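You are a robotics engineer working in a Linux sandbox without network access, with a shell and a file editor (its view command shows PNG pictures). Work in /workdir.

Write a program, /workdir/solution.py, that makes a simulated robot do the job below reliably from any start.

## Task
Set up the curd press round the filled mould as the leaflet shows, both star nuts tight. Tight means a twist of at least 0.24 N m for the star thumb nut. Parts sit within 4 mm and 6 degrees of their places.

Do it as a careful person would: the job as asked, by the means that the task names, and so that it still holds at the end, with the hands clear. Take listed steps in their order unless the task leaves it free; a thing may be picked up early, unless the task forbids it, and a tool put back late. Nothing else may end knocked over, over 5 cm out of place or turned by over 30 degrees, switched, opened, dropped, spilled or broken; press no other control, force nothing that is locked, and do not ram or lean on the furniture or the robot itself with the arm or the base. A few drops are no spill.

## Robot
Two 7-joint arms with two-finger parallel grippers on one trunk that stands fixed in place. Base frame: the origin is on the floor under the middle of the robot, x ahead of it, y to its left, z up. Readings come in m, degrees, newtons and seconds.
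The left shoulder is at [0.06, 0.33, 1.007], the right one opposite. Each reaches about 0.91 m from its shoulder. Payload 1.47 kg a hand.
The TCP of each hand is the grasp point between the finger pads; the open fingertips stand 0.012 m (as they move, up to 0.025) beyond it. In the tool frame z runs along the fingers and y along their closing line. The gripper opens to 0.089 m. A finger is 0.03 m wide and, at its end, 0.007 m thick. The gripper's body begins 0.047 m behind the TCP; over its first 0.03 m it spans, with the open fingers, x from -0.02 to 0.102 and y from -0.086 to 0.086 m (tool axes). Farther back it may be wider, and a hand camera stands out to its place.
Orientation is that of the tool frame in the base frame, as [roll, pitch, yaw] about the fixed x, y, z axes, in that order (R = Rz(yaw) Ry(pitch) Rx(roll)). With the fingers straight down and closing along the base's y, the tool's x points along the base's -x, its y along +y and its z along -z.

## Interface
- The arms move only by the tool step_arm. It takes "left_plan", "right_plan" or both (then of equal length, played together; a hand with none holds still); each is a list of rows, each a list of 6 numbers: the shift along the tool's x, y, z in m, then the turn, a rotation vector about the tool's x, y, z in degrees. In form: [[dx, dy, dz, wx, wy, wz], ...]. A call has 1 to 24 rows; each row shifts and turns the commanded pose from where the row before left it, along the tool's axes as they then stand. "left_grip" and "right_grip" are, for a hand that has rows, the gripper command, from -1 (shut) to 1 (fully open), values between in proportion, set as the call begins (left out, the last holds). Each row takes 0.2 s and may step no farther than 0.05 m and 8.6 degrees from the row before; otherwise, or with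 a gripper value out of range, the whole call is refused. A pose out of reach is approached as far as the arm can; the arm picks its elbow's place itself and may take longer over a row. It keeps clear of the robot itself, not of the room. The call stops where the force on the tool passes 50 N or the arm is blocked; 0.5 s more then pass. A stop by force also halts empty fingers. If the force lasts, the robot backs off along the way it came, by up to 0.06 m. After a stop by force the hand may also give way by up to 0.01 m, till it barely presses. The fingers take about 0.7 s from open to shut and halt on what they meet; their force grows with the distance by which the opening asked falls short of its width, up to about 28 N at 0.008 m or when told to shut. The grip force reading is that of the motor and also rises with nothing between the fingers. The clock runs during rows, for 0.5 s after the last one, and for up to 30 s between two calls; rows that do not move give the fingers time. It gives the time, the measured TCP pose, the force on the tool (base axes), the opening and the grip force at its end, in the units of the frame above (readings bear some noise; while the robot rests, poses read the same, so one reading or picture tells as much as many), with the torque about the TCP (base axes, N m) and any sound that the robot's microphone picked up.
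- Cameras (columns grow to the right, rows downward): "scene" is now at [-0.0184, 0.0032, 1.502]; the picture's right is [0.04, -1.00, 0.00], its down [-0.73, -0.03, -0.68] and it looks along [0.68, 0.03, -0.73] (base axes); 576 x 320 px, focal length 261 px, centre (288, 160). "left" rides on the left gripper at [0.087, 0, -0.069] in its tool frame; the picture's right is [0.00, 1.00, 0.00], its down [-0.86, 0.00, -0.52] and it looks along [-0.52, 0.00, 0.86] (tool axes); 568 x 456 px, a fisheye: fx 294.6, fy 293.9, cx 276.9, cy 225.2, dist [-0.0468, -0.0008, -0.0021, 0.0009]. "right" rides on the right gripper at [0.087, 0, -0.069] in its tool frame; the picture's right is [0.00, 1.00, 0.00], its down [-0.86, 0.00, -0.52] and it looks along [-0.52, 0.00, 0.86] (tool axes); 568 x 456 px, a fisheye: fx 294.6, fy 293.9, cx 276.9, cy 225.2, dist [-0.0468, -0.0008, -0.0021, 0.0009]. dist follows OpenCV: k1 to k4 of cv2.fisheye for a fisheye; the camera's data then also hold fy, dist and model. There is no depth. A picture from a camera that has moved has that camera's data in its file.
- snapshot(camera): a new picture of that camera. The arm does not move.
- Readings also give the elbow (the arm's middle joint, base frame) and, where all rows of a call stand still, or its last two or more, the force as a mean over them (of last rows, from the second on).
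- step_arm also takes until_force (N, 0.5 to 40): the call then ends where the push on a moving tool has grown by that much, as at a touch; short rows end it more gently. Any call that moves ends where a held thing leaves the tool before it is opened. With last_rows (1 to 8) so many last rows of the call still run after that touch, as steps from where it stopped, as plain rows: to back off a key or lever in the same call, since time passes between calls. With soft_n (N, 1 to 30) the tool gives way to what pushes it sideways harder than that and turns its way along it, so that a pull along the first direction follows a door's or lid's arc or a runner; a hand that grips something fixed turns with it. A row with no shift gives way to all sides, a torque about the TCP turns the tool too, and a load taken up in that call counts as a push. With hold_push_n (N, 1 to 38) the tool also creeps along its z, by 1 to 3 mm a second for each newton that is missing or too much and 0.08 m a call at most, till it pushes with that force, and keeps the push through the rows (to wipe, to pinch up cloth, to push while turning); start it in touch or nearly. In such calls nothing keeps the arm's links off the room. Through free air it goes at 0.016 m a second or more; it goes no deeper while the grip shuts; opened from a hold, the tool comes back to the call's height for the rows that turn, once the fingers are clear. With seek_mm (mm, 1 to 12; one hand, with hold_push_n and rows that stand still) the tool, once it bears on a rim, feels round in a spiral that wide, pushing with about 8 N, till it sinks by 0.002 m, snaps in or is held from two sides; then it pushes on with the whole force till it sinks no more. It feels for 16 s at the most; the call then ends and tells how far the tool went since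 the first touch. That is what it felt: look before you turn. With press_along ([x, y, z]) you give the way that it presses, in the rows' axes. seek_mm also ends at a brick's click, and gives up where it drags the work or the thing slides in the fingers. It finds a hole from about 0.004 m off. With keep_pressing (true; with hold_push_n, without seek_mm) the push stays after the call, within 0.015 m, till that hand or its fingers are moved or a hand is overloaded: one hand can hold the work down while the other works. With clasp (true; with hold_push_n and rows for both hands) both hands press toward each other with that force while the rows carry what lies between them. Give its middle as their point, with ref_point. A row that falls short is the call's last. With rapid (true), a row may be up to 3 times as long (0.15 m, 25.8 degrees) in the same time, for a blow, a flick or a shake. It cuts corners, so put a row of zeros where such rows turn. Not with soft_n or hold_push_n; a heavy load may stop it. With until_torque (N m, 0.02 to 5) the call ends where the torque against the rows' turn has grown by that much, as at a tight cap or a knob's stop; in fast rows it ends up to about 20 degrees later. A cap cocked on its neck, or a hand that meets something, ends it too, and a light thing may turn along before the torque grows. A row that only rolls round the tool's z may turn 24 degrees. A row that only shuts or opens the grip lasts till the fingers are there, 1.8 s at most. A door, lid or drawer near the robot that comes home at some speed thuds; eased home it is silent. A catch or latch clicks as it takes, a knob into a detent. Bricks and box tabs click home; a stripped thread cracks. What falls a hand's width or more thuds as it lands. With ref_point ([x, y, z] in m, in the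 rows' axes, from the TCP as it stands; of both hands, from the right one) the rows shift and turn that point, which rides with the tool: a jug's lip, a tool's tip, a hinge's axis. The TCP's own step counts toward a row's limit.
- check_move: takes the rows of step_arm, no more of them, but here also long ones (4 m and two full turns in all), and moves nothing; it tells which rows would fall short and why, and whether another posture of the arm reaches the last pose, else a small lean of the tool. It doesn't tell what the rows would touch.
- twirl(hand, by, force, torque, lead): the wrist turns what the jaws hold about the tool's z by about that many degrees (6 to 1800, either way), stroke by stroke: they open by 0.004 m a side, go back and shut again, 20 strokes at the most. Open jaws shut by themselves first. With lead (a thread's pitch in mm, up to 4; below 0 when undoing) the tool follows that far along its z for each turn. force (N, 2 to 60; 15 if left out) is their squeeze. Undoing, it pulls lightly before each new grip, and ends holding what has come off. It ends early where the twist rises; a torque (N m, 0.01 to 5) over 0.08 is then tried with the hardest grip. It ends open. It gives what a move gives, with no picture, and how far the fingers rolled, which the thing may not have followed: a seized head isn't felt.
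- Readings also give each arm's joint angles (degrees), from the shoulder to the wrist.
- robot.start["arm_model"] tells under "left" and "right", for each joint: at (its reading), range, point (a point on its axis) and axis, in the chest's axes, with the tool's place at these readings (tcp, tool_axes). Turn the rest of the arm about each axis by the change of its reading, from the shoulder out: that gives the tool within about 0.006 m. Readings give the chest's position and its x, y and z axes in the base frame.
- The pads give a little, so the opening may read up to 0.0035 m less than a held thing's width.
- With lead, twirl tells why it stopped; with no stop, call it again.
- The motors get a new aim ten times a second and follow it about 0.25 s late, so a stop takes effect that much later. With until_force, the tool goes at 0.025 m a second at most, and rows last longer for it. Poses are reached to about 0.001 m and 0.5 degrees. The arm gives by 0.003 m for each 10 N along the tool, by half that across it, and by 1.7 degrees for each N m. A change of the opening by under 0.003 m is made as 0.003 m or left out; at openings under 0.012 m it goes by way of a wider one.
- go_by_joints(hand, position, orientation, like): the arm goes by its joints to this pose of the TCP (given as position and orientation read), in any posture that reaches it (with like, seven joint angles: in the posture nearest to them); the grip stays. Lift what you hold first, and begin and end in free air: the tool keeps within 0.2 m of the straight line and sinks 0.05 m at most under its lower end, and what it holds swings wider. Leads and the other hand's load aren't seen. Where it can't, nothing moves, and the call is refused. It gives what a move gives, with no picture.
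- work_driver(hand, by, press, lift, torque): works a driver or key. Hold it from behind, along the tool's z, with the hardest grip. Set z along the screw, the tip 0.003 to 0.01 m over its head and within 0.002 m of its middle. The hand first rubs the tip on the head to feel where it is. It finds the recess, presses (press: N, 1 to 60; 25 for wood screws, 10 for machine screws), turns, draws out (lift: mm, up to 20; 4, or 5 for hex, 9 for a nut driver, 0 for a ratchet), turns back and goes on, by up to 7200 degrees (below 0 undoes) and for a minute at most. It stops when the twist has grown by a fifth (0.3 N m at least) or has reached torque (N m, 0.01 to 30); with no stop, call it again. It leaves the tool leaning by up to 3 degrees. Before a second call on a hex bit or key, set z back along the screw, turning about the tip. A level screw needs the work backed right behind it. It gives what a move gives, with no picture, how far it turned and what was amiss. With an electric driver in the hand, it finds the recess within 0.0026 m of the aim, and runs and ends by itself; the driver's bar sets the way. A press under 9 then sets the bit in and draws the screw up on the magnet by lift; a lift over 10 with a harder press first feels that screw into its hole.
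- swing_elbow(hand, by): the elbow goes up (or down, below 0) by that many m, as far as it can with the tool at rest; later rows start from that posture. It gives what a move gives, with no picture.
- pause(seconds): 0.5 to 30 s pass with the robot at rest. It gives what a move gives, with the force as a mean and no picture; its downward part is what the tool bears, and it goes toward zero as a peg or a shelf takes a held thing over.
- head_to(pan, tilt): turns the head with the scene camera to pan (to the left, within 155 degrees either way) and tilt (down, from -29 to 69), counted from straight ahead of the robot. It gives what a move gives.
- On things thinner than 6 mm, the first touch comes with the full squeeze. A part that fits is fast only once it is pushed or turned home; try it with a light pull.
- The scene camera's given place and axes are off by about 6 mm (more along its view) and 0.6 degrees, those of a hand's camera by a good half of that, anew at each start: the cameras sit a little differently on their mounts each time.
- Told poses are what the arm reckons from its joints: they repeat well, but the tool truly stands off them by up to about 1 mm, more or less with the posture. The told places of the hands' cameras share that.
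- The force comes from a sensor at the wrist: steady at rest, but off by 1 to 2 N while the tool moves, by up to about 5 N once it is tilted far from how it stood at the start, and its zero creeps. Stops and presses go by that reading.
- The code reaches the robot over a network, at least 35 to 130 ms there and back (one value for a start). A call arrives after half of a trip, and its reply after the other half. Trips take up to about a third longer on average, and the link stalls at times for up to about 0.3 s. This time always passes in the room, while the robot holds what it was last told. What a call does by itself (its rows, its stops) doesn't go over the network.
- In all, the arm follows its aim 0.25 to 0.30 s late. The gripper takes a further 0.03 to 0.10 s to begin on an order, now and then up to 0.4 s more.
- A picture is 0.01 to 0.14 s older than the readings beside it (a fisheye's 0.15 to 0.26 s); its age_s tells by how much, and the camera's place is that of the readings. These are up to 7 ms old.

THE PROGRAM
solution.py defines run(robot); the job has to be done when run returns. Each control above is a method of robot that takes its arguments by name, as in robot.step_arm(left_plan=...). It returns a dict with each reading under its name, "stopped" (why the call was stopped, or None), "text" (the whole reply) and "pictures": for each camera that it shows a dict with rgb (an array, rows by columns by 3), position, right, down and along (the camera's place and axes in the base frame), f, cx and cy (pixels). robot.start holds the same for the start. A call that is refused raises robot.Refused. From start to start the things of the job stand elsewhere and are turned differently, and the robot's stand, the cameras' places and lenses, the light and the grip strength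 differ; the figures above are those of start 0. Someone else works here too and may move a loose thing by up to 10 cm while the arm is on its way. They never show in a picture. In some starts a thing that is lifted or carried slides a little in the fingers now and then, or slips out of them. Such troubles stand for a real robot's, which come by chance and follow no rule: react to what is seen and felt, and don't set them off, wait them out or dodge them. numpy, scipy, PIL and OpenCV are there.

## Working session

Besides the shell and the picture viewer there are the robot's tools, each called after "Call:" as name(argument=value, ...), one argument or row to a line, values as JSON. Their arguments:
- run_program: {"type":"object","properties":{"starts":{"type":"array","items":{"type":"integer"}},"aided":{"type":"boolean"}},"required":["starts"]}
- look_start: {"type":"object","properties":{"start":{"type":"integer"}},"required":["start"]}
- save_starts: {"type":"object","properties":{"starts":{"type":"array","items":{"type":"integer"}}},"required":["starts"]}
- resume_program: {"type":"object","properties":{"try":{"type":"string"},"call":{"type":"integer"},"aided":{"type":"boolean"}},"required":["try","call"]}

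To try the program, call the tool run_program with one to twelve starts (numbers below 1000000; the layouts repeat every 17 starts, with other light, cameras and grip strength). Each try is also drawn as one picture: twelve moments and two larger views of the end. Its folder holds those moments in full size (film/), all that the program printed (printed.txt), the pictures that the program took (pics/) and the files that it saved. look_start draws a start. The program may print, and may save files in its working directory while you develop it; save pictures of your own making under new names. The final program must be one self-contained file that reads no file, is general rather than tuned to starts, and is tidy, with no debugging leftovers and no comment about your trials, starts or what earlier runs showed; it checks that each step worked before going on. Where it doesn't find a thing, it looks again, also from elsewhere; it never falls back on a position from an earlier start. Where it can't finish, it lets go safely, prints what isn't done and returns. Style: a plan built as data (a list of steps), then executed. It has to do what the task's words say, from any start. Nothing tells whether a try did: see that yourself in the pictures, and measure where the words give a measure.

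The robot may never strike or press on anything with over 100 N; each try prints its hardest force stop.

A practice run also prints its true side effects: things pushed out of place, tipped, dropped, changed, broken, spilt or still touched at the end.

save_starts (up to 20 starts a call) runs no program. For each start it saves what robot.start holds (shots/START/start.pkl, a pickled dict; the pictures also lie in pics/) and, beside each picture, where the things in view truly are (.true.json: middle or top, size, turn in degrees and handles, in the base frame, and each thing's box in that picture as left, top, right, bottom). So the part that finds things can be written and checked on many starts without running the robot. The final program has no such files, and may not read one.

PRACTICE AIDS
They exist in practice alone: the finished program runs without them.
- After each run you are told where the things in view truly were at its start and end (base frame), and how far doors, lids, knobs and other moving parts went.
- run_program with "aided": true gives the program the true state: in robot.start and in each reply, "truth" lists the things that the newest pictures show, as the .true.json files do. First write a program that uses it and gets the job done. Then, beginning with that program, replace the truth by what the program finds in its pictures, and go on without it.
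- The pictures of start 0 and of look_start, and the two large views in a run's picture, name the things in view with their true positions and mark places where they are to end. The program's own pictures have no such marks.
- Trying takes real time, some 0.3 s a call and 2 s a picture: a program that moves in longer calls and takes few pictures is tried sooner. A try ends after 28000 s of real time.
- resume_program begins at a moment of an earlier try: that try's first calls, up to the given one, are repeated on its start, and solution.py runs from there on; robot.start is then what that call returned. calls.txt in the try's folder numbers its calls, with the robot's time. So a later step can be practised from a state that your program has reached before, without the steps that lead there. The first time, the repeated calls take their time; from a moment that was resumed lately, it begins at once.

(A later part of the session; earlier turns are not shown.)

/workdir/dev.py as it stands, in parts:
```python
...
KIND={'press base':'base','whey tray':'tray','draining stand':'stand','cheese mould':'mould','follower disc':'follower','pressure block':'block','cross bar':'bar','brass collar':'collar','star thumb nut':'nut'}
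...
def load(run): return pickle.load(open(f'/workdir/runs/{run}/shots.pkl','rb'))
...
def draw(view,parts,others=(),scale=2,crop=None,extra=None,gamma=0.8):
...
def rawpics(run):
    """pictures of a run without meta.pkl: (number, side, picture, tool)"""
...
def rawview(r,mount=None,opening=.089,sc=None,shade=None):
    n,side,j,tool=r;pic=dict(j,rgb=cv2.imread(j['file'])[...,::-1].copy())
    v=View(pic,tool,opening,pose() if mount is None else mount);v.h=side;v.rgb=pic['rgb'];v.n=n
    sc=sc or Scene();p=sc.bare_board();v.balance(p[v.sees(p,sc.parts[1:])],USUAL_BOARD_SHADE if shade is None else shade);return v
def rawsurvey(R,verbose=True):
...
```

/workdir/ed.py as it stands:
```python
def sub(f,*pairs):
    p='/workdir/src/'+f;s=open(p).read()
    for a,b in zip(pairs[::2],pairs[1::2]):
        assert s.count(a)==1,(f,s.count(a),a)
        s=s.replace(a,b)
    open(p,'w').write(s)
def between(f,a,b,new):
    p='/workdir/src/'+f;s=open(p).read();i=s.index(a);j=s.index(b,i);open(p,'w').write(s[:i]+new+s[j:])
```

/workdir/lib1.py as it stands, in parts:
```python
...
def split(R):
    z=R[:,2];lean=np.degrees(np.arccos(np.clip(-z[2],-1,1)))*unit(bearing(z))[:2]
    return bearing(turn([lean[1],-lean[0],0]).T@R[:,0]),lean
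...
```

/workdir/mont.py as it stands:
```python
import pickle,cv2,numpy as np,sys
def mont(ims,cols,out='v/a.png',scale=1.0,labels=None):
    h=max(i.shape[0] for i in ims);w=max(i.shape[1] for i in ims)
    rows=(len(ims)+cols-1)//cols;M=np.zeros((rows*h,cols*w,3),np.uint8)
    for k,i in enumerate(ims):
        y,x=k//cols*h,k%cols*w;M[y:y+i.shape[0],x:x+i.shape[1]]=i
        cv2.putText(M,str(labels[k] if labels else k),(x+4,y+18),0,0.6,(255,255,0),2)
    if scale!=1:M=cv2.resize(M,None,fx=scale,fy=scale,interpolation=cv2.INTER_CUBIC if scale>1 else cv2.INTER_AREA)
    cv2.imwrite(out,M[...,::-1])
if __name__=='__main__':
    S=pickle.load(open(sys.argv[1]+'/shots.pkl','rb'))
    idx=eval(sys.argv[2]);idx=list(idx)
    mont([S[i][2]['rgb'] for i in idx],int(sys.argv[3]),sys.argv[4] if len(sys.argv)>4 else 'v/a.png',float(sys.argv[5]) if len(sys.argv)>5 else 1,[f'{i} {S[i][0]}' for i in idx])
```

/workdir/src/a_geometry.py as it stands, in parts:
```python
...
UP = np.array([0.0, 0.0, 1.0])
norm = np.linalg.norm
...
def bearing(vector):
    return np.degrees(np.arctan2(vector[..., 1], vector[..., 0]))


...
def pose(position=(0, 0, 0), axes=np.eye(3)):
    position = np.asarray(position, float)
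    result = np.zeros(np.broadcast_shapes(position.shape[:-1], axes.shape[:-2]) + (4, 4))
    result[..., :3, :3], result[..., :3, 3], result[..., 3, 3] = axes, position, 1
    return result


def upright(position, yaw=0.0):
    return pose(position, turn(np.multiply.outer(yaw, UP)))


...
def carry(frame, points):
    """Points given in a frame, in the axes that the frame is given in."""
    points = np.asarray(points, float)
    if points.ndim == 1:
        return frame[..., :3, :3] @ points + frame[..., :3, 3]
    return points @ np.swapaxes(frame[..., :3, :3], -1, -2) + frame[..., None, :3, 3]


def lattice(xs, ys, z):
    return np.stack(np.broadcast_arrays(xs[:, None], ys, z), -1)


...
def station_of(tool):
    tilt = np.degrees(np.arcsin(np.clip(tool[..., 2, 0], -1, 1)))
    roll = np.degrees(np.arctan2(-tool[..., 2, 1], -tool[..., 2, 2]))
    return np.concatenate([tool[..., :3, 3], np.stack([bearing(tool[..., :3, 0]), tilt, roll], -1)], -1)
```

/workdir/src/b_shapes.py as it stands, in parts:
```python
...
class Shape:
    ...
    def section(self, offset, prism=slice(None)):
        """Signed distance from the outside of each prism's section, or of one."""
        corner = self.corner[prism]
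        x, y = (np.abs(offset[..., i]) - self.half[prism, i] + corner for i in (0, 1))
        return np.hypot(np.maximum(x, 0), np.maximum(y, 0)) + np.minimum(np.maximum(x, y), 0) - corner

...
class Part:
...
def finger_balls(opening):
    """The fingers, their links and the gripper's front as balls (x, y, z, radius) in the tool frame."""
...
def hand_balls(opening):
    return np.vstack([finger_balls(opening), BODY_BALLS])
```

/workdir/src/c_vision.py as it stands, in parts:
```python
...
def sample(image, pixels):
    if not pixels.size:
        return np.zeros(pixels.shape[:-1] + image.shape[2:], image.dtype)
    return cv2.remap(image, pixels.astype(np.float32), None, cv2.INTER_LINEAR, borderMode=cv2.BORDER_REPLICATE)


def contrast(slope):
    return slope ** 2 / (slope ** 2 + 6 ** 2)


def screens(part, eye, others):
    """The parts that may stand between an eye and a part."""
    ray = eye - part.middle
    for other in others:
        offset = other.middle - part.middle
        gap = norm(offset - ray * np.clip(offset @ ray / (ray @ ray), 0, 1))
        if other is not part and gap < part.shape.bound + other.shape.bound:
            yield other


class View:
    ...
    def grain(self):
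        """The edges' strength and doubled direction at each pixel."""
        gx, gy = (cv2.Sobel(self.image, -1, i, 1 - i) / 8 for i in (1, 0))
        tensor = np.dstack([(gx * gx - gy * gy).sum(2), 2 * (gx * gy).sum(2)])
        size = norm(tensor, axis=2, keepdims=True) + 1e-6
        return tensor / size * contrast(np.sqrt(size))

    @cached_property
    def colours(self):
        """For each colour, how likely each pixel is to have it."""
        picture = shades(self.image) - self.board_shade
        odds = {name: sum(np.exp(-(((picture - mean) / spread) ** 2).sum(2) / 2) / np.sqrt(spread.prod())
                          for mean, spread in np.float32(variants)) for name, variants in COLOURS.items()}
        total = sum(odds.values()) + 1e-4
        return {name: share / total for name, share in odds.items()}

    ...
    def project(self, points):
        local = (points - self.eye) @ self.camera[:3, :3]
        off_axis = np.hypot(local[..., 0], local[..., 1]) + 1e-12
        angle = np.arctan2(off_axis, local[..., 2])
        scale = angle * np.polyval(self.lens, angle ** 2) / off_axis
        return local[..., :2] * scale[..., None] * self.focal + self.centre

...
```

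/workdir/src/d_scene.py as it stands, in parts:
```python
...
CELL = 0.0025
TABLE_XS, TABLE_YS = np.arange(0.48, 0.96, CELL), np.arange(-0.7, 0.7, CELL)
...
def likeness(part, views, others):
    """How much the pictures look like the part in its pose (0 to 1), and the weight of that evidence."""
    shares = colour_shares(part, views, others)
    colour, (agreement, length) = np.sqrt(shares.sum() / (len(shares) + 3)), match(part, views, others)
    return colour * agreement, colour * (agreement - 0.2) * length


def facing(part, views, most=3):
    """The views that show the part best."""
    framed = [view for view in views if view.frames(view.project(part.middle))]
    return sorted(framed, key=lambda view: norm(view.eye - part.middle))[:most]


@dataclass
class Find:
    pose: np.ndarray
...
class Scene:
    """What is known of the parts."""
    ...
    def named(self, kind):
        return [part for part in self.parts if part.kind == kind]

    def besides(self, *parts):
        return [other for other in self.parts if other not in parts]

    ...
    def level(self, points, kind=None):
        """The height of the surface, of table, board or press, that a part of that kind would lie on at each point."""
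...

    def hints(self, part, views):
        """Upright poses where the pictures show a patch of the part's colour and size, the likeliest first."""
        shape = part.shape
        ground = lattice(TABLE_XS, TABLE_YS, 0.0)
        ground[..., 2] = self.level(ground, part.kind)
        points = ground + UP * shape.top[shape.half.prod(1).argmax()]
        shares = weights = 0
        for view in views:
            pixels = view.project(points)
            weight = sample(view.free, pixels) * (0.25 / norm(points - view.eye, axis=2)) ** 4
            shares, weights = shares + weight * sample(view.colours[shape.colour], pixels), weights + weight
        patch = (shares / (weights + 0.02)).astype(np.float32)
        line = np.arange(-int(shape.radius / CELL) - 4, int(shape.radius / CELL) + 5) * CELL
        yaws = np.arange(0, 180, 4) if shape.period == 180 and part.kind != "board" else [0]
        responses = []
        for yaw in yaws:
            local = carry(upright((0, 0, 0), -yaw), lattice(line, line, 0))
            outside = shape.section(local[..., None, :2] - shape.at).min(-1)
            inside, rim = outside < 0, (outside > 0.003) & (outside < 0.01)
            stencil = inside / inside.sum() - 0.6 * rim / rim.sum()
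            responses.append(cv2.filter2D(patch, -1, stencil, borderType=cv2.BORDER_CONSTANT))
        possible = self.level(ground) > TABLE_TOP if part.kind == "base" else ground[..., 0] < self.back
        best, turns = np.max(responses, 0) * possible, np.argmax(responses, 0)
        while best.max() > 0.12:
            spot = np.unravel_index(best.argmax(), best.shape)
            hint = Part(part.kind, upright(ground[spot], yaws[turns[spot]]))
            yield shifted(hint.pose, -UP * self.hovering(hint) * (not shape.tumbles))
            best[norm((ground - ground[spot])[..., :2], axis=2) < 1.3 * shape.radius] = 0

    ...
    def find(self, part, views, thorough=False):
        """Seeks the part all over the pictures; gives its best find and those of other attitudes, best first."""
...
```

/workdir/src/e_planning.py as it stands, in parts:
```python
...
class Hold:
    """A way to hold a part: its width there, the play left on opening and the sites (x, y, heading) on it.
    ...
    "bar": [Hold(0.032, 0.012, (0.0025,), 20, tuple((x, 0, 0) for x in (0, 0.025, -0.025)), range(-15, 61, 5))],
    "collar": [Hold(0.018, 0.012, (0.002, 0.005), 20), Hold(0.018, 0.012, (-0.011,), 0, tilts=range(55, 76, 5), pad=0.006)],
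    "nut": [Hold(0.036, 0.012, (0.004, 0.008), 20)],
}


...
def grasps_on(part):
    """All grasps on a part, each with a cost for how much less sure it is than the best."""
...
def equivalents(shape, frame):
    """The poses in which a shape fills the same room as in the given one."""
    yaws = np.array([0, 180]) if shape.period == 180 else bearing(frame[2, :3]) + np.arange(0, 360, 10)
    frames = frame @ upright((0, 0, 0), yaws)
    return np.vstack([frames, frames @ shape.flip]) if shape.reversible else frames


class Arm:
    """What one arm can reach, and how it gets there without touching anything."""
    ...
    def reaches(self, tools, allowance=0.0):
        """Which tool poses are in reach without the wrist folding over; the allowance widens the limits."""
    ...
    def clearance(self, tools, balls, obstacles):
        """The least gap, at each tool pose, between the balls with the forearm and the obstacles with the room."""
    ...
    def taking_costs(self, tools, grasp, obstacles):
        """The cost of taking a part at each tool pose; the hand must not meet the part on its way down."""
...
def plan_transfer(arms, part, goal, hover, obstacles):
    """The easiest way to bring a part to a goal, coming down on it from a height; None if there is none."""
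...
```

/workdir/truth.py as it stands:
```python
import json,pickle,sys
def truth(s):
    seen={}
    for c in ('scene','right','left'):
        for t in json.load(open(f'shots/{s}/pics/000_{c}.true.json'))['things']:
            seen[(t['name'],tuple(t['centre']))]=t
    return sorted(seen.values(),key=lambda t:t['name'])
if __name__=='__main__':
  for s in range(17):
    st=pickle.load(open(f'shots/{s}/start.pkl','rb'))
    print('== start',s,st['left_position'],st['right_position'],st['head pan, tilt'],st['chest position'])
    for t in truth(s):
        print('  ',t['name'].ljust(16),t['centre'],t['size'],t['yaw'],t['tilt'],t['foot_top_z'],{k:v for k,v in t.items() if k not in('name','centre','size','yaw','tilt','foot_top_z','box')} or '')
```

View /workdir/v/a.png

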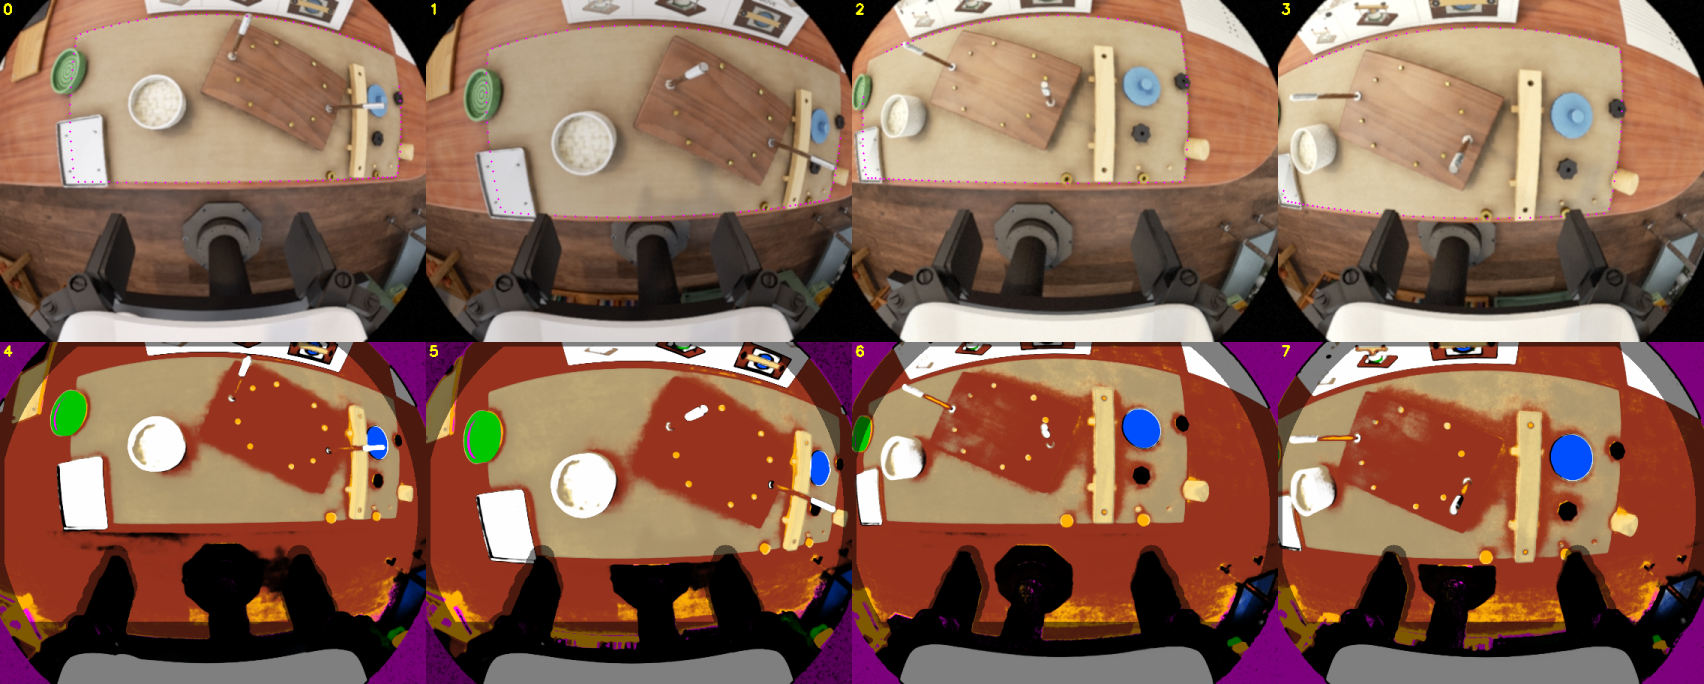

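```bash
cd /workdir && cat > q.py <<'E'
from dev import *
R=rawpics('025_start114')
sc,V,M=rawsurvey(R[:8])
pickle.dump(([(p.kind,p.pose) for p in sc.parts],M),open('v/s114.pkl','wb'))
for r in R[-40:]: print(r[0],r[1],station_of(r[3]).round(3))
E
OMP_NUM_THREADS=1 python3 q.py
```

```text
board [ 0.7006 -0.0223  0.7615] 0 -0.2 0.48 1208
base [ 0.6161 -0.0616  0.854 ] 0 83.4 0.51 985
bar [ 0.6637 -0.2296  0.782 ] 0 0.0 0.85 1395
mould [0.7179 0.1429 0.7935] 0 0.0 0.82 1172
tray [0.6069 0.2242 0.7686] 0 89.7 0.8 1429
follower [ 0.7188 -0.3059  0.778 ] 0 0.0 0.81 540
stand [0.7328 0.3829 0.7639] 3 -0.0 0.75 961
block [ 0.7333 -0.3929  0.782 ] 0 0.0 0.71 300
nut [ 0.6301 -0.2982  0.77  ] 0 -0.3 0.76 231
nut [ 0.5911 -0.3563  0.77  ] 0 15.7 0.72 208
collar [ 0.5649 -0.368   0.768 ] 0 -0.1 0.6 102
collar [ 0.5649 -0.4263  0.7593] 20 1.7 0.45 61
970 left [ 0.592  0.429  1.051 25.236 19.849 -0.142]
973 left [ 0.613  0.26   1.031 25.251 19.815 -0.175]
976 left [ 0.593  0.09   1.06  25.276 19.774 -0.19 ]
979 left [ 0.673  0.1    1.021 25.043 14.937  0.053]
985 right [  0.525  -0.501   0.8   -10.665   4.876   0.109]
991 right [  0.507  -0.334   0.813 -10.632   4.872   0.067]
997 right [  0.48   -0.431   0.8   -70.761   4.591  -0.052]
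1007 right [  0.593  -0.491   1.049 -24.936  19.693  -0.051]
1010 right [  0.613  -0.322   1.029 -24.938  19.679  -0.092]
1013 right [  0.593  -0.152   1.058 -25.045  19.797  -0.172]
1016 right [  0.672  -0.162   1.019 -25.024  14.979  -0.05 ]
1021 left [  0.592   0.431   1.051 -24.65   19.722  -0.19 ]
1024 left [  0.612   0.262   1.031 -24.639  19.741  -0.225]
1027 left [  0.593   0.092   1.06  -24.6    19.738  -0.279]
1030 left [  0.672   0.102   1.02  -24.842  14.896   0.084]
1036 right [  0.524  -0.504   0.8   -11.033   4.727  -0.029]
1042 right [  0.508  -0.336   0.812 -11.015   4.841  -0.157]
1048 right [  0.48   -0.433   0.8   -70.877   5.18   -0.274]
1058 right [ 0.58  -0.49   1.05   0.06  20.129  0.114]
1061 right [ 0.599 -0.32   1.031  0.066 20.1    0.081]
1064 right [ 0.579 -0.15   1.061  0.086 20.111  0.035]
1068 right [ 0.658 -0.16   1.021  0.121 15.199  0.235]
1073 left [ 0.579  0.43   1.051  0.122 20.009  0.045]
1076 left [ 0.599  0.26   1.031  0.113 20.018  0.012]
1079 left [ 0.579  0.09   1.06   0.151 19.995  0.019]
1082 left [ 0.659  0.101  1.02   0.061 14.878  0.031]
1088 right [  0.526  -0.501   0.8   -10.565   5.083   0.102]
1094 right [  0.509  -0.334   0.813 -10.55    5.076   0.064]
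1100 right [  0.481  -0.43    0.8   -70.549   4.764   0.051]
1110 right [ 0.593 -0.492  1.05  24.698 19.924 -0.051]
1113 right [ 0.614 -0.323  1.03  24.733 19.906 -0.096]
1116 right [ 0.593 -0.152  1.059 24.724 19.866 -0.098]
1119 right [ 0.674 -0.163  1.019 24.813 14.973 -0.083]
1124 left [ 0.591  0.431  1.051 25.274 19.826  0.055]
1127 left [ 0.612  0.26   1.031 25.296 19.826  0.034]
1130 left [ 0.592  0.09   1.06  25.309 19.796 -0.008]
1133 left [ 0.672  0.1    1.022 24.998 14.889  0.282]
1139 right [  0.525  -0.504   0.8   -11.079   5.116  -0.103]
1145 right [  0.509  -0.336   0.813 -11.059   5.092  -0.156]
1151 right [  0.481  -0.433   0.8   -71.087   4.87   -0.011]
```

```bash
cd /workdir && cat > q.py <<'E'
from dev import *
R=rawpics('025_start114')
P,M=pickle.load(open('v/s114.pkl','rb'))
sc=Scene();sc.parts=[Part(*p) for p in P]
part=sc.parts[-1];del sc.parts[-2]
base=sc.parts[1]
for k,h in(('tray',.028),('stand',.032),('mould',.0395),('follower',.083),('block',.093),('bar',.135)):
    p=sc.named(k)[0];p.pose=base.pose@pose((0,0,h));p.seated=True
V=[rawview(r,M[r[1]],sc=sc) for r in R[-3:]]
f=sc.find(part,V,True)
for x in f[:6]:
    p=Part('collar',x.pose);print(p.middle,round(p.tilt),round(bearing(p.pose[:3,2])),round(x.likeness,2),round(x.evidence))
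part.pose=f[0].pose
pickle.dump([(p.kind,p.pose,p.seated) for p in sc.parts],open('v/s114b.pkl','wb'))
mont([draw(v,[part],sc.parts,4,(None,50)) for v in V],3)
arms=[Arm(s,sc) for s in('left','right')]
for off in(.1,-.1):
    t=plan_transfer(arms,part,base.pose@pose((off,0,.153)),.045,sc.besides(part))
    print(off,t and (t.arm.side,station_of(t.take),station_of(t.leave)))
starts=equivalents(part.shape,part.pose)
for cost,g in grasps_on(part):
    c=arms[1].taking_costs(starts@g.tool,g,sc.besides(part));print(station_of(g.tool).round(3),g.fall,np.isfinite(c).sum(),c.min())
E
OMP_NUM_THREADS=1 python3 q.py
```

```text
[ 0.5636 -0.4277  0.7586] 87 -89 0.46 181
[ 0.5638 -0.4276  0.7586] 87 -90 0.45 174
[ 0.5638 -0.4278  0.7589] 88 -91 0.44 170
[ 0.5639 -0.4279  0.7598] 76 -90 0.33 104
[ 0.564  -0.4257  0.7601] 79 91 0.32 90
[ 0.5639 -0.4274  0.762 ] 63 171 0.32 81
0.1 None
-0.1 None
[  0.004   0.      0.03    0.    -30.     -0.   ] 0.0 0 inf
[  0.001   0.      0.03    0.    -20.     -0.   ] 0.0 0 inf
[  0.001   0.      0.029   0.    -10.     -0.   ] 0.0 0 inf
[ 0.     0.     0.027  0.     0.    -0.   ] 0.0 0 inf
[-0.001  0.     0.029  0.    10.    -0.   ] 0.0 0 inf
[-0.001  0.     0.03   0.    20.    -0.   ] 0.0 0 inf
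[-0.004  0.     0.03   0.    30.    -0.   ] 0.0 0 inf
[-0.008  0.     0.03  -0.    40.    -0.   ] 0.0 0 inf
[-0.012  0.     0.028  0.    50.    -0.   ] 0.0 0 inf
[-0.015  0.     0.026  0.    60.    -0.   ] 0.0 0 inf
[-0.018  0.     0.024  0.    70.    -0.   ] 0.0 0 inf
[  0.004   0.      0.033   0.    -30.     -0.   ] 0 0 inf
[  0.001   0.      0.033   0.    -20.     -0.   ] 0 0 inf
[  0.001   0.      0.032   0.    -10.     -0.   ] 0 0 inf
[ 0.    0.    0.03  0.    0.   -0.  ] 0 0 inf
[-0.001  0.     0.032  0.    10.    -0.   ] 0 0 inf
[-0.001  0.     0.033  0.    20.    -0.   ] 0 0 inf
[-0.004  0.     0.033  0.    30.    -0.   ] 0 0 inf
[-0.008  0.     0.033 -0.    40.    -0.   ] 0 0 inf
[-0.012  0.     0.031  0.    50.    -0.   ] 0 0 inf
[-0.015  0.     0.029  0.    60.    -0.   ] 0 0 inf
[-0.018  0.     0.027  0.    70.    -0.   ] 0 0 inf
[-0.021  0.     0.014 -0.    55.    -0.   ] 0.013 0 inf
[-0.022  0.     0.013  0.    60.    -0.   ] 0.013 0 inf
[-0.022  0.     0.012  0.    65.    -0.   ] 0.013 0 inf
[-0.023  0.     0.011  0.    70.    -0.   ] 0.013 0 inf
[-0.023  0.     0.009  0.    75.    -0.   ] 0.013 0 inf
```

View /workdir/v/a.png

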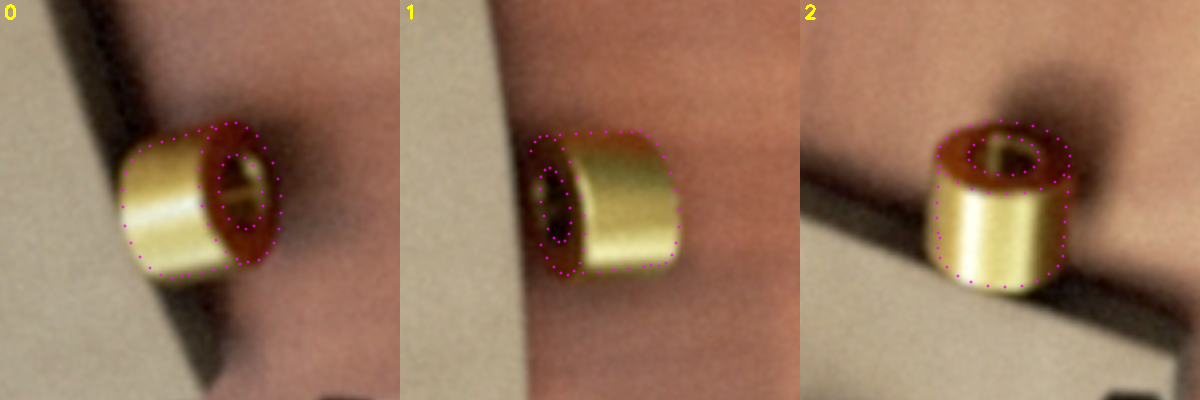

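```bash
cd /workdir && ./lg 022_start12 "== 8" 30; cat > q.py <<'E'
from dev import *
sc=Scene();sc.parts=[Part(*p) for p in pickle.load(open('v/s114b.pkl','rb'))]
part=sc.parts[-1];a=Arm('right',sc)
starts=equivalents(part.shape,part.pose)
for cost,g in grasps_on(part):
    if station_of(g.tool)[4]<45: continue
    T=starts@g.tool;ok=a.reaches(T,-.003)
    for i in np.flatnonzero(ok):
        if abs(station_of(T[i])[5])<12:
            print(round(station_of(g.tool)[4]),g.fall,station_of(T[i]).round(3),'table',a.clearance(T[i][None],hand_balls(g.opening),[]),a.clearance(T[i][None],finger_balls(g.width),[]),'board',a.clearance(T[i][None],hand_balls(g.opening),sc.parts[:1]),'all',a.clearance(T[i][None],hand_balls(g.opening),sc.parts[:-1]))
E
OMP_NUM_THREADS=1 python3 q.py
```

```text
 321 501.4 == 8 put a collar on the first rod
 338 521.8 examined 3 collar [0.5638 -0.3686 0.768] t0@0 [[0.2 -2.4 0.] t0] like 0.69
 338 521.8 take right [0.554 -0.374 0.789 30.109 50. -0.] -> [0.623 0.032 0.941 63.553 50. -0.] fall 0.0
 350 542.1 held collar [0.5627 -0.37 0.8137] t5@29 [[1.3 -1. -1.7] t0] w 0.0195 d [-0.2 0. -0.9] [0.1 -5.2 0.1] m 0.65
 355 551.4 held collar [0.6269 0.042 0.9658] t0@42 [[2.1 -0. -1.8] t5] w 0.0195 d [-0.1 -0.6 -0.2] [0.1 -0.2 0.1] m 0.66
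 360 557.2 stop r [0.6208 0.0295 0.9754] F [-0.8, 0.4, -0.5] T [-0.01, -0.09, -0.1] w 0.0189 force
 361 558.5 stop r [0.6218 0.0295 0.975] F [-0.4, 0.4, 0.1] T [-0.01, -0.08, -0.08] w 0.0189 force
 362 566.4 stop r [0.6212 0.026 0.9352] F [-0.5, 0.1, 0.4] T [-0.01, -0.06, -0.04] w 0.0189 it sank and bears again, or is held from two sides
 362 566.4 release collar [0.6269 0.0381 0.9155] t0@-165 [[2.1 3.9 48.5] t5] rel [96.7 0. 148.8]
 372 578.6 review collar [0.6286 0.0412 0.9139] t2@164 [[1.4 -3.2 0.1] t5] rel [99.6 -0.4 147.2]
 372 578.6 == 9 put a collar on the second rod
 387 598.5 examined 3 collar [0.5646 -0.4259 0.7586] t87@-94 [[-1.6 -2.1 0.4] t90] like 0.52
 387 598.5 take right [0.564 -0.432 0.78 -94.27 -32.216 -0.] -> [0.584 -0.151 0.94 -16.915 55. -0.] fall 0.013
 400 620.7 held collar [0.5643 -0.4271 0.8043] t82@-94 [[-0.3 -0.9 0.7] t89] w 0.0183 d [-0.8 0.1 0.2] [0. 4.9 0.] m 0.65
 406 633.6 held collar [0.6029 -0.1568 0.964] t5@-18 [[1.1 -3.2 1.] t6] w 0.0183 d [-1.5 -0.4 -1.] [-0. -4.9 -0.] m 0.68
 409 636.6 held collar [0.6059 -0.1574 0.965] t0@75 [[1.1 -2.6 1.] t2] w 0.0183 d [0.2 0. 0.1] [0. 0.1 0.] m 0.65
 414 642.8 stop r [0.5859 -0.1529 0.9598] F [-1.1, 0.1, -0.5] T [0.01, -0.05, 0.02] w 0.0183 force
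 415 644.5 stop r [0.5857 -0.152 0.9505] F [-0.4, -0.1, -0.5] T [0.01, -0.04, 0.02] w 0.0183 force
 415 644.5 release collar [0.6046 -0.1577 0.9418] t0@172 [[2.4 -2.3 24.2] t2] rel [-100.1 0.6 174.5]
 425 656.0 review collar [0.6046 -0.1572 0.9215] t4@-149 [[0.4 -2.8 -0.5] t0] rel [-100. 0.1 154.2]
 425 656.0 == 10 put a star nut on the first rod
 442 675.4 examined 3 nut [0.6297 -0.2984 0.77] t0@0 [[0.3 -1.6 0.] t0] like 0.77
 442 675.4 take right [0.629 -0.298 0.791 0.265 10. -0.] -> [0.628 0.041 0.965 33.205 10. -0.] fall 0
 453 701.4 held nut [0.6285 -0.2988 0.8126] t1@174 [[1.5 -1.2 2.4] t0] w 0.0357 d [-2.5 -0.2 2.3] [-0.2 1.1 0.] m 0.73
 458 709.7 held nut [0.6296 0.0406 0.9742] t3@-140 [[2.4 -0.6 1.8] t1] w 0.0357 d [0.4 -0.1 0.] [0.2 2.7 0.2] m 0.52
 460 714.6 stop r [0.6323 0.0437 0.9776] F [-0.3, -0.1, 0.3] T [0.04, -0.07, 0.0] w 0.0357 force
 461 715.8 stop r [0.6324 0.0432 0.9777] F [-0.5, -0.3, 0.4] T [0.04, -0.07, 0.0] w 0.0357 force
 462 721.0 stop r [0.6299 0.0407 0.9659] F [-0.4, 0.2, 0.3] T [0.0, -0.12, -0.01] w 0.0357 it sank and bears again, or is held from two sides
 462 721.0 release nut [0.6271 0.0393 0.9422] t0@-102 [[4.9 0.7 33.8] t1] rel [97.6 1.9 173.3]
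 472 731.7 review nut [0.6285 0.0399 0.944] t2@100 [[1.5 -1.9 -0.] t0] rel [97.7 0.7 175.2]
50 0.0 [  0.564  -0.448   0.771 -89.217 -37.009  -0.   ] table [-0.0063] [-0.0066] board [-0.0063] all [-0.0063]
50 0.0 [  0.563  -0.406   0.769  90.783 -42.991   0.   ] table [-0.008] [-0.0083] board [-0.0129] all [-0.0129]
60 0.0 [  0.566  -0.446   0.774 -94.785 -26.522 -11.175] table [-0.0064] [-0.0057] board [-0.0064] all [-0.0064]
60 0.0 [  0.564  -0.446   0.775 -89.217 -27.009  -0.   ] table [-0.0034] [-0.0037] board [-0.0034] all [-0.0034]
60 0.0 [  0.561  -0.446   0.774 -83.648 -26.522  11.175] table [-0.0064] [-0.0057] board [-0.0064] all [-0.0064]
60 0.0 [  0.566  -0.407   0.772  96.69  -32.475  11.862] table [-0.0084] [-0.0076] board [-0.009] all [-0.009]
60 0.0 [  0.563  -0.407   0.772  90.783 -32.991   0.   ] table [-0.0053] [-0.0056] board [-0.0086] all [-0.0086]
60 0.0 [  0.561  -0.408   0.772  84.876 -32.475 -11.862] table [-0.0084] [-0.0076] board [-0.009] all [-0.009]
70 0.0 [  0.567  -0.443   0.777 -92.772 -16.698 -10.431] table [-0.0033] [-0.0026] board [-0.0033] all [-0.0033]
70 0.0 [  0.564  -0.443   0.777 -89.217 -17.009  -0.   ] table [-0.0002] [-0.0005] board [-0.0002] all [-0.0002]
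70 0.0 [  0.561  -0.444   0.777 -85.662 -16.698  10.431] table [-0.0033] [-0.0026] board [-0.0033] all [-0.0033]
70 0.0 [  0.566  -0.41    0.775  94.473 -22.669  10.832] table [-0.0054] [-0.0047] board [-0.0088] all [-0.0088]
70 0.0 [  0.563  -0.41    0.776  90.783 -22.991   0.   ] table [-0.0023] [-0.0026] board [-0.0082] all [-0.0082]
70 0.0 [  0.56   -0.41    0.775  87.093 -22.669 -10.832] table [-0.0054] [-0.0047] board [-0.0088] all [-0.0088]
50 0 [  0.564  -0.451   0.771 -89.217 -37.009  -0.   ] table [-0.0061] [-0.0065] board [-0.0061] all [-0.0061]
50 0 [  0.563  -0.403   0.769  90.783 -42.991   0.   ] table [-0.0082] [-0.0084] board [-0.0131] all [-0.0131]
60 0 [  0.566  -0.449   0.774 -94.785 -26.522 -11.175] table [-0.0063] [-0.0056] board [-0.0063] all [-0.0063]
60 0 [  0.564  -0.449   0.775 -89.217 -27.009  -0.   ] table [-0.0032] [-0.0036] board [-0.0032] all [-0.0032]
60 0 [  0.561  -0.449   0.774 -83.648 -26.522  11.175] table [-0.0063] [-0.0056] board [-0.0063] all [-0.0063]
60 0 [  0.566  -0.404   0.772  96.69  -32.475  11.862] table [-0.0085] [-0.0078] board [-0.0088] all [-0.0088]
60 0 [  0.563  -0.404   0.772  90.783 -32.991   0.   ] table [-0.0055] [-0.0058] board [-0.0087] all [-0.0087]
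60 0 [  0.561  -0.405   0.772  84.876 -32.475 -11.862] table [-0.0085] [-0.0078] board [-0.0088] all [-0.0088]
70 0 [  0.567  -0.446   0.777 -92.772 -16.698 -10.431] table [-0.0031] [-0.0025] board [-0.0031] all [-0.0031]
70 0 [  0.564  -0.446   0.777 -89.217 -17.009  -0.   ] table [-0.] [-0.0004] board [-0.] all [-0.]
70 0 [  0.561  -0.447   0.777 -85.662 -16.698  10.431] table [-0.0031] [-0.0025] board [-0.0031] all [-0.0031]
70 0 [  0.566  -0.407   0.775  94.473 -22.669  10.832] table [-0.0055] [-0.0049] board [-0.0087] all [-0.0087]
70 0 [  0.563  -0.407   0.775  90.783 -22.991   0.   ] table [-0.0024] [-0.0028] board [-0.0084] all [-0.0084]
70 0 [  0.56   -0.407   0.775  87.093 -22.669 -10.832] table [-0.0055] [-0.0049] board [-0.0087] all [-0.0087]
55 0.013 [  0.567  -0.434   0.78  -95.92  -31.422 -11.725] table [-0.0007] [0.] board [-0.0023] all [-0.0023]
55 0.013 [  0.564  -0.434   0.78  -89.217 -32.009  -0.   ] table [0.0025] [0.0021] board [0.0007] all [0.0007]
55 0.013 [  0.56   -0.434   0.78  -82.514 -31.422  11.725] table [-0.0007] [0.] board [-0.0018] all [-0.0018]
55 0.013 [  0.563  -0.419   0.78   90.783 -37.991   0.   ] table [0.002] [0.0017] board [-0.0018] all [-0.0018]
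60 0.013 [  0.567  -0.433   0.781 -94.785 -26.522 -11.175] table [-0.0002] [0.0005] board [-0.0024] all [-0.0024]
60 0.013 [  0.564  -0.433   0.781 -89.217 -27.009  -0.   ] table [0.003] [0.0026] board [-0.0001] all [-0.0001]
60 0.013 [  0.56   -0.433   0.781 -83.648 -26.522  11.175] table [-0.0002] [0.0005] board [-0.0017] all [-0.0017]
60 0.013 [  0.567  -0.42    0.78   96.69  -32.475  11.862] table [-0.0008] [-0.0001] board [-0.0015] all [-0.0015]
60 0.013 [  0.563  -0.42    0.78   90.783 -32.991   0.   ] table [0.0024] [0.002] board [-0.0014] all [-0.0014]
60 0.013 [  0.56   -0.42    0.78   84.876 -32.475 -11.862] table [-0.0008] [-0.0001] board [-0.0015] all [-0.0015]
65 0.013 [  0.568  -0.432   0.781 -93.744 -21.613 -10.75 ] table [0.0003] [0.0009] board [-0.0023] all [-0.0023]
65 0.013 [  0.564  -0.432   0.781 -89.217 -22.009  -0.   ] table [0.0034] [0.0031] board [-0.0008] all [-0.0008]
65 0.013 [  0.56   -0.432   0.781 -84.689 -21.613  10.75 ] table [0.0003] [0.0009] board [-0.0023] all [-0.0023]
65 0.013 [  0.567  -0.421   0.78   95.532 -27.576  11.282] table [-0.0004] [0.0003] board [-0.0017] all [-0.0017]
65 0.013 [  0.564  -0.421   0.781  90.783 -27.991   0.   ] table [0.0028] [0.0024] board [-0.0019] all [-0.0019]
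65 0.013 [  0.56   -0.421   0.78   86.034 -27.576 -11.282] table [-0.0004] [0.0003] board [-0.0011] all [-0.0011]
70 0.013 [  0.568  -0.43    0.781 -92.772 -16.698 -10.431] table [0.0008] [0.0014] board [-0.0036] all [-0.0036]
70 0.013 [  0.564  -0.43    0.781 -89.217 -17.009  -0.   ] table [0.0039] [0.0036] board [-0.0015] all [-0.0015]
70 0.013 [  0.56   -0.43    0.781 -85.662 -16.698  10.431] table [0.0008] [0.0014] board [-0.0036] all [-0.0036]
70 0.013 [  0.567  -0.423   0.781  94.473 -22.669  10.832] table [0.] [0.0007] board [-0.0021] all [-0.0021]
70 0.013 [  0.564  -0.423   0.781  90.783 -22.991   0.   ] table [0.0032] [0.0028] board [-0.002] all [-0.002]
70 0.013 [  0.56   -0.423   0.781  87.093 -22.669 -10.832] table [0.] [0.0007] board [-0.0014] all [-0.0014]
75 0.013 [  0.568  -0.429   0.781 -91.848 -11.779 -10.203] table [0.0012] [0.0019] board [-0.0051] all [-0.0051]
75 0.013 [  0.564  -0.429   0.781 -89.217 -12.009  -0.   ] table [0.0044] [0.004] board [-0.0018] all [-0.0018]
75 0.013 [  0.56   -0.429   0.781 -86.585 -11.779  10.203] table [0.0012] [0.0019] board [-0.0051] all [-0.0051]
75 0.013 [  0.567  -0.424   0.781  93.488 -17.755  10.491] table [0.0004] [0.0011] board [-0.0022] all [-0.0022]
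75 0.013 [  0.564  -0.424   0.781  90.783 -17.991   0.   ] table [0.0036] [0.0032] board [-0.0017] all [-0.0017]
75 0.013 [  0.56   -0.424   0.781  88.078 -17.755 -10.491] table [0.0004] [0.0011] board [-0.0016] all [-0.0016]
```

```bash
cd /workdir && cat truth.py | head -20 && python3 - <<'E'
from ed import *
sub('c_vision.py',
'''def screens(part, eye, others):''','''def grain_of(image):
    """The edges' strength and doubled direction at each pixel."""
    gx, gy = (cv2.Sobel(image, -1, i, 1 - i) / 8 for i in (1, 0))
    tensor = np.dstack([(gx * gx - gy * gy).sum(2), 2 * (gx * gy).sum(2)])
    size = norm(tensor, axis=2, keepdims=True) + 1e-6
    return tensor / size * contrast(np.sqrt(size))


def screens(part, eye, others):''',
'''        """The edges' strength and doubled direction at each pixel."""
        gx, gy = (cv2.Sobel(self.image, -1, i, 1 - i) / 8 for i in (1, 0))
        tensor = np.dstack([(gx * gx - gy * gy).sum(2), 2 * (gx * gy).sum(2)])
        size = norm(tensor, axis=2, keepdims=True) + 1e-6
        return tensor / size * contrast(np.sqrt(size))
''','''        return grain_of(self.image)
''')
between('d_scene.py','    def hints(self, part, views):','        possible = self.level(ground)','''    def hints(self, part, views):
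        """Upright poses where the pictures show a patch of the part's colour and outline, the likeliest first."""
        shape = part.shape
        ground = lattice(TABLE_XS, TABLE_YS, 0.0)
        ground[..., 2] = self.level(ground, part.kind)
        points = ground + UP * shape.top[shape.half.prod(1).argmax()]
        layers = weights = 0
        for view in views:
            pixels = view.project(points)
            weight = (sample(view.free, pixels) * (0.25 / norm(points - view.eye, axis=2)) ** 4)[..., None]
            layer = np.dstack([sample(view.colours[shape.colour], pixels), grain_of(sample(view.image, pixels))])
            layers, weights = layers + weight * layer, weights + weight
        layers = cv2.split((layers / (weights + 0.02)).astype(np.float32))
        yaws = np.arange(0, 180, 4) if shape.period == 180 and part.kind != "board" else [0]
        responses = []
        for yaw in yaws:
            colour, *edges = (cv2.filter2D(layer, -1, stencil, borderType=cv2.BORDER_CONSTANT)
                              for layer, stencil in zip(layers, stencils(shape, yaw)))
            responses.append(colour * (1 + 3 * np.maximum(sum(edges), 0)))
''')
sub('d_scene.py','''@dataclass
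class Find:''','''def stencils(shape, yaw):
    """What a shape turned by the yaw looks like from above, cell by cell: its patch of colour, and its edges' grain."""
    line = np.arange(-int(shape.radius / CELL) - 4, int(shape.radius / CELL) + 5) * CELL
    local = carry(upright((0, 0, 0), -yaw), lattice(line, line, 0))
    outside = shape.section(local[..., None, :2] - shape.at).min(-1)
    inside, rim, edge = outside < 0, (outside > 0.003) & (outside < 0.01), np.exp(-(outside / CELL) ** 2)
    doubled, edge = 2 * np.arctan2(*np.gradient(outside)), edge / edge.sum()
    return inside / inside.sum() - 0.6 * rim / rim.sum(), edge * np.cos(doubled), edge * np.sin(doubled)


@dataclass
class Find:''')
sub('e_planning.py',
'''    "collar": [Hold(0.018, 0.012, (0.002, 0.005), 20), Hold(0.018, 0.012, (-0.011,), 0, tilts=range(55, 76, 5), pad=0.006)],
''','''    "collar": [Hold(0.018, 0.012, (0.002, 0.005), 20),
               Hold(0.018, 0.012, (-0.011,), 0, tilts=range(55, 76, 5), pad=0.006),
               Hold(0.018, 0.012, (-0.015,), -10, tilts=range(55, 76, 5), pad=0.009)],
''')
E
cat > sv.py <<'E'
# offline survey evaluation: sv.py part n
from dev import *
runs=sorted(d.split('/')[-1] for d in glob.glob('runs/02[2-9]_start*')+glob.glob('runs/03*_start*') if len(glob.glob(d+'/pics/*.png'))>60)
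if len(sys.argv)>3: runs=[r for r in runs if any(k in r for k in sys.argv[3:])]
for run in runs[int(sys.argv[1])::int(sys.argv[2])]:
    s=int(run.split('start')[1])%17;t0=time.process_time()
    sc,V,M=rawsurvey(rawpics(run)[:8],False);out=[]
    for p in sc.parts[1:]:
        t=min((t for t in truth(s) if KIND.get(t['name'])==p.kind),key=lambda t:norm(t['centre']-p.middle))
        e=norm((t['centre']-p.middle)[:2])*1e3;l=likeness(p,facing(p,V),sc.parts)[0]
        out.append(f"{p.kind[:3]} {e:.0f}/{l*100:.0f}"+('!' if e>5 else ''))
    print(run,s,' '.join(out),f'{time.process_time()-t0:.0f}s',flush=True)
E
export OMP_NUM_THREADS=1; (python3 sv.py 0 2 > o1.txt 2>&1 & python3 sv.py 1 2 > o2.txt 2>&1; wait); cat o1.txt o2.txt
```

```text
import json,pickle,sys
def truth(s):
    seen={}
    for c in ('scene','right','left'):
        for t in json.load(open(f'shots/{s}/pics/000_{c}.true.json'))['things']:
            seen[(t['name'],tuple(t['centre']))]=t
    return sorted(seen.values(),key=lambda t:t['name'])
if __name__=='__main__':
  for s in range(17):
    st=pickle.load(open(f'shots/{s}/start.pkl','rb'))
    print('== start',s,st['left_position'],st['right_position'],st['head pan, tilt'],st['chest position'])
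    for t in truth(s):
        print('  ',t['name'].ljust(16),t['centre'],t['size'],t['yaw'],t['tilt'],t['foot_top_z'],{k:v for k,v in t.items() if k not in('name','centre','size','yaw','tilt','foot_top_z','box')} or '')
022_start0 0 bas 1/46 bar 1/83 mou 1/76 tra 2/72 fol 0/79 sta 2/83 blo 0/71 nut 2/80 nut 1/67 col 2/60 col 2/59 9s
022_start12 12 bas 3/45 bar 4/79 mou 2/75 tra 4/63 fol 4/75 sta 2/75 blo 5/72 nut 5/81! nut 5/65 col 6/54! col 5/41! 11s
022_start2 2 bas 2/48 bar 3/74 mou 2/82 tra 2/74 fol 2/70 sta 3/75 blo 1/76 nut 0/76 nut 1/61 col 0/67 col 0/55 10s
022_start7 7 bas 1/59 bar 2/85 mou 1/82 tra 2/75 fol 2/82 sta 3/75 blo 2/77 nut 2/79 nut 2/54 col 2/64 col 2/39 15s
023_start18 1 bas 1/52 bar 1/82 mou 2/78 tra 2/75 fol 1/79 sta 1/90 blo 1/67 nut 2/72 nut 2/66 col 2/71 col 2/67 10s
023_start21 4 bas 2/59 bar 2/85 mou 2/78 tra 2/70 fol 2/81 sta 1/88 blo 1/76 nut 3/71 nut 2/71 col 2/64 col 3/64 11s
023_start23 6 bas 1/50 bar 2/77 mou 1/78 tra 0/72 fol 2/73 sta 1/89 blo 1/73 nut 2/69 nut 2/68 col 3/68 col 3/60 10s
023_start26 9 bas 1/57 bar 1/83 mou 1/79 tra 1/71 fol 2/81 sta 0/90 blo 4/51 nut 3/76 nut 2/74 col 3/71 col 2/63 10s
023_start30 13 bas 1/61 bar 2/87 mou 2/77 tra 1/71 fol 1/79 sta 1/89 blo 0/77 nut 2/77 nut 1/59 col 2/67 col 2/65 10s
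023_start32 15 bas 1/59 bar 2/76 mou 1/74 tra 1/76 fol 2/70 sta 1/77 blo 1/74 nut 2/81 nut 1/78 col 1/66 col 2/64 10s
025_start104 2 bas 1/46 bar 2/87 mou 1/77 tra 1/71 fol 2/81 sta 2/75 blo 3/72 nut 3/75 nut 3/67 col 3/68 col 2/58 9s
025_start106 4 bas 1/61 bar 1/88 mou 2/76 tra 3/70 fol 1/85 sta 0/87 blo 1/76 nut 1/76 nut 1/73 col 0/71 col 0/70 10s
025_start109 7 bas 3/58 bar 3/79 mou 1/83 tra 3/70 fol 3/72 sta 4/72 blo 3/76 nut 3/74 nut 3/50 col 3/60 col 3/41 15s
025_start113 11 bas 1/52 bar 1/86 mou 1/81 tra 1/75 fol 1/77 sta 1/90 blo 2/51 nut 1/76 nut 2/64 col 1/63 col 1/62 9s
025_start116 14 bas 1/65 bar 0/74 mou 2/78 tra 3/74 fol 0/72 sta 1/87 blo 2/70 nut 2/80 nut 2/68 col 2/64 col 2/63 10s
025_start118 16 bas 1/56 bar 1/79 mou 3/66 tra 3/69 fol 1/79 sta 1/88 blo 1/66 nut 2/77 nut 2/71 col 1/64 col 2/64 10s
022_start11 11 bas 0/52 bar 1/83 mou 2/78 tra 2/71 fol 1/78 sta 2/86 blo 2/53 nut 1/77 nut 1/65 col 1/70 col 1/66 8s
022_start16 16 bas 1/57 bar 2/81 mou 2/72 tra 3/69 fol 1/82 sta 2/89 blo 2/62 nut 2/76 nut 2/73 col 2/69 col 3/61 9s
022_start4 4 bas 2/47 bar 4/63 mou 1/74 tra 1/61 fol 4/55 sta 3/85 blo 2/65 nut 2/73 nut 2/73 col 2/69 col 2/63 10s
022_start9 9 bas 2/60 bar 2/87 mou 3/78 tra 3/75 fol 2/82 sta 2/89 blo 2/55 nut 2/75 nut 2/72 col 3/68 col 3/63 9s
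023_start20 3 bas 0/61 bar 1/85 mou 2/80 tra 2/75 fol 1/79 sta 2/75 blo 3/57 nut 0/81 nut 1/67 col 1/69 col 1/62 10s
023_start22 5 bas 1/50 bar 3/56 mou 0/72 tra 2/72 fol 3/46 sta 2/77 blo 3/70 nut 3/75 nut 3/66 col 3/72 col 3/63 10s
023_start25 8 bas 0/54 bar 1/81 mou 2/80 tra 4/74 fol 1/76 sta 2/87 blo 1/70 nut 2/82 nut 3/75 col 3/69 col 2/56 11s
023_start27 10 bas 1/57 bar 1/88 mou 1/79 tra 2/66 fol 1/82 sta 2/89 blo 2/71 nut 3/80 nut 2/70 col 3/74 col 3/70 10s
023_start31 14 bas 2/57 bar 2/87 mou 2/80 tra 4/68 fol 2/82 sta 1/87 blo 2/73 nut 1/79 nut 1/71 col 1/69 col 1/68 10s
025_start102 0 bas 0/57 bar 1/86 mou 1/83 tra 1/76 fol 0/81 sta 2/88 blo 1/74 nut 2/80 nut 2/65 col 2/70 col 3/62 10s
025_start105 3 bas 0/56 bar 1/75 mou 2/75 tra 3/69 fol 1/81 sta 4/72 blo 1/58 nut 1/79 nut 1/61 col 1/66 col 1/59 12s
025_start107 5 bas 1/53 bar 1/79 mou 1/80 tra 1/79 fol 2/73 sta 2/79 blo 3/67 nut 3/82 nut 3/71 col 3/78 col 3/67 9s
025_start111 9 bas 2/60 bar 3/86 mou 1/74 tra 2/75 fol 3/82 sta 2/91 blo 4/54 nut 3/78 nut 3/76 col 3/67 col 3/62 9s
025_start114 12 bas 1/48 bar 2/49 mou 1/78 tra 2/80 fol 2/66 sta 2/75 blo 2/71 nut 2/77 nut 2/72 col 3/60 col 3/45 11s
025_start117 15 bas 1/51 bar 3/86 mou 1/80 tra 3/76 fol 3/76 sta 3/78 blo 3/71 nut 2/78 nut 3/73 col 2/67 col 3/57 9s
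```

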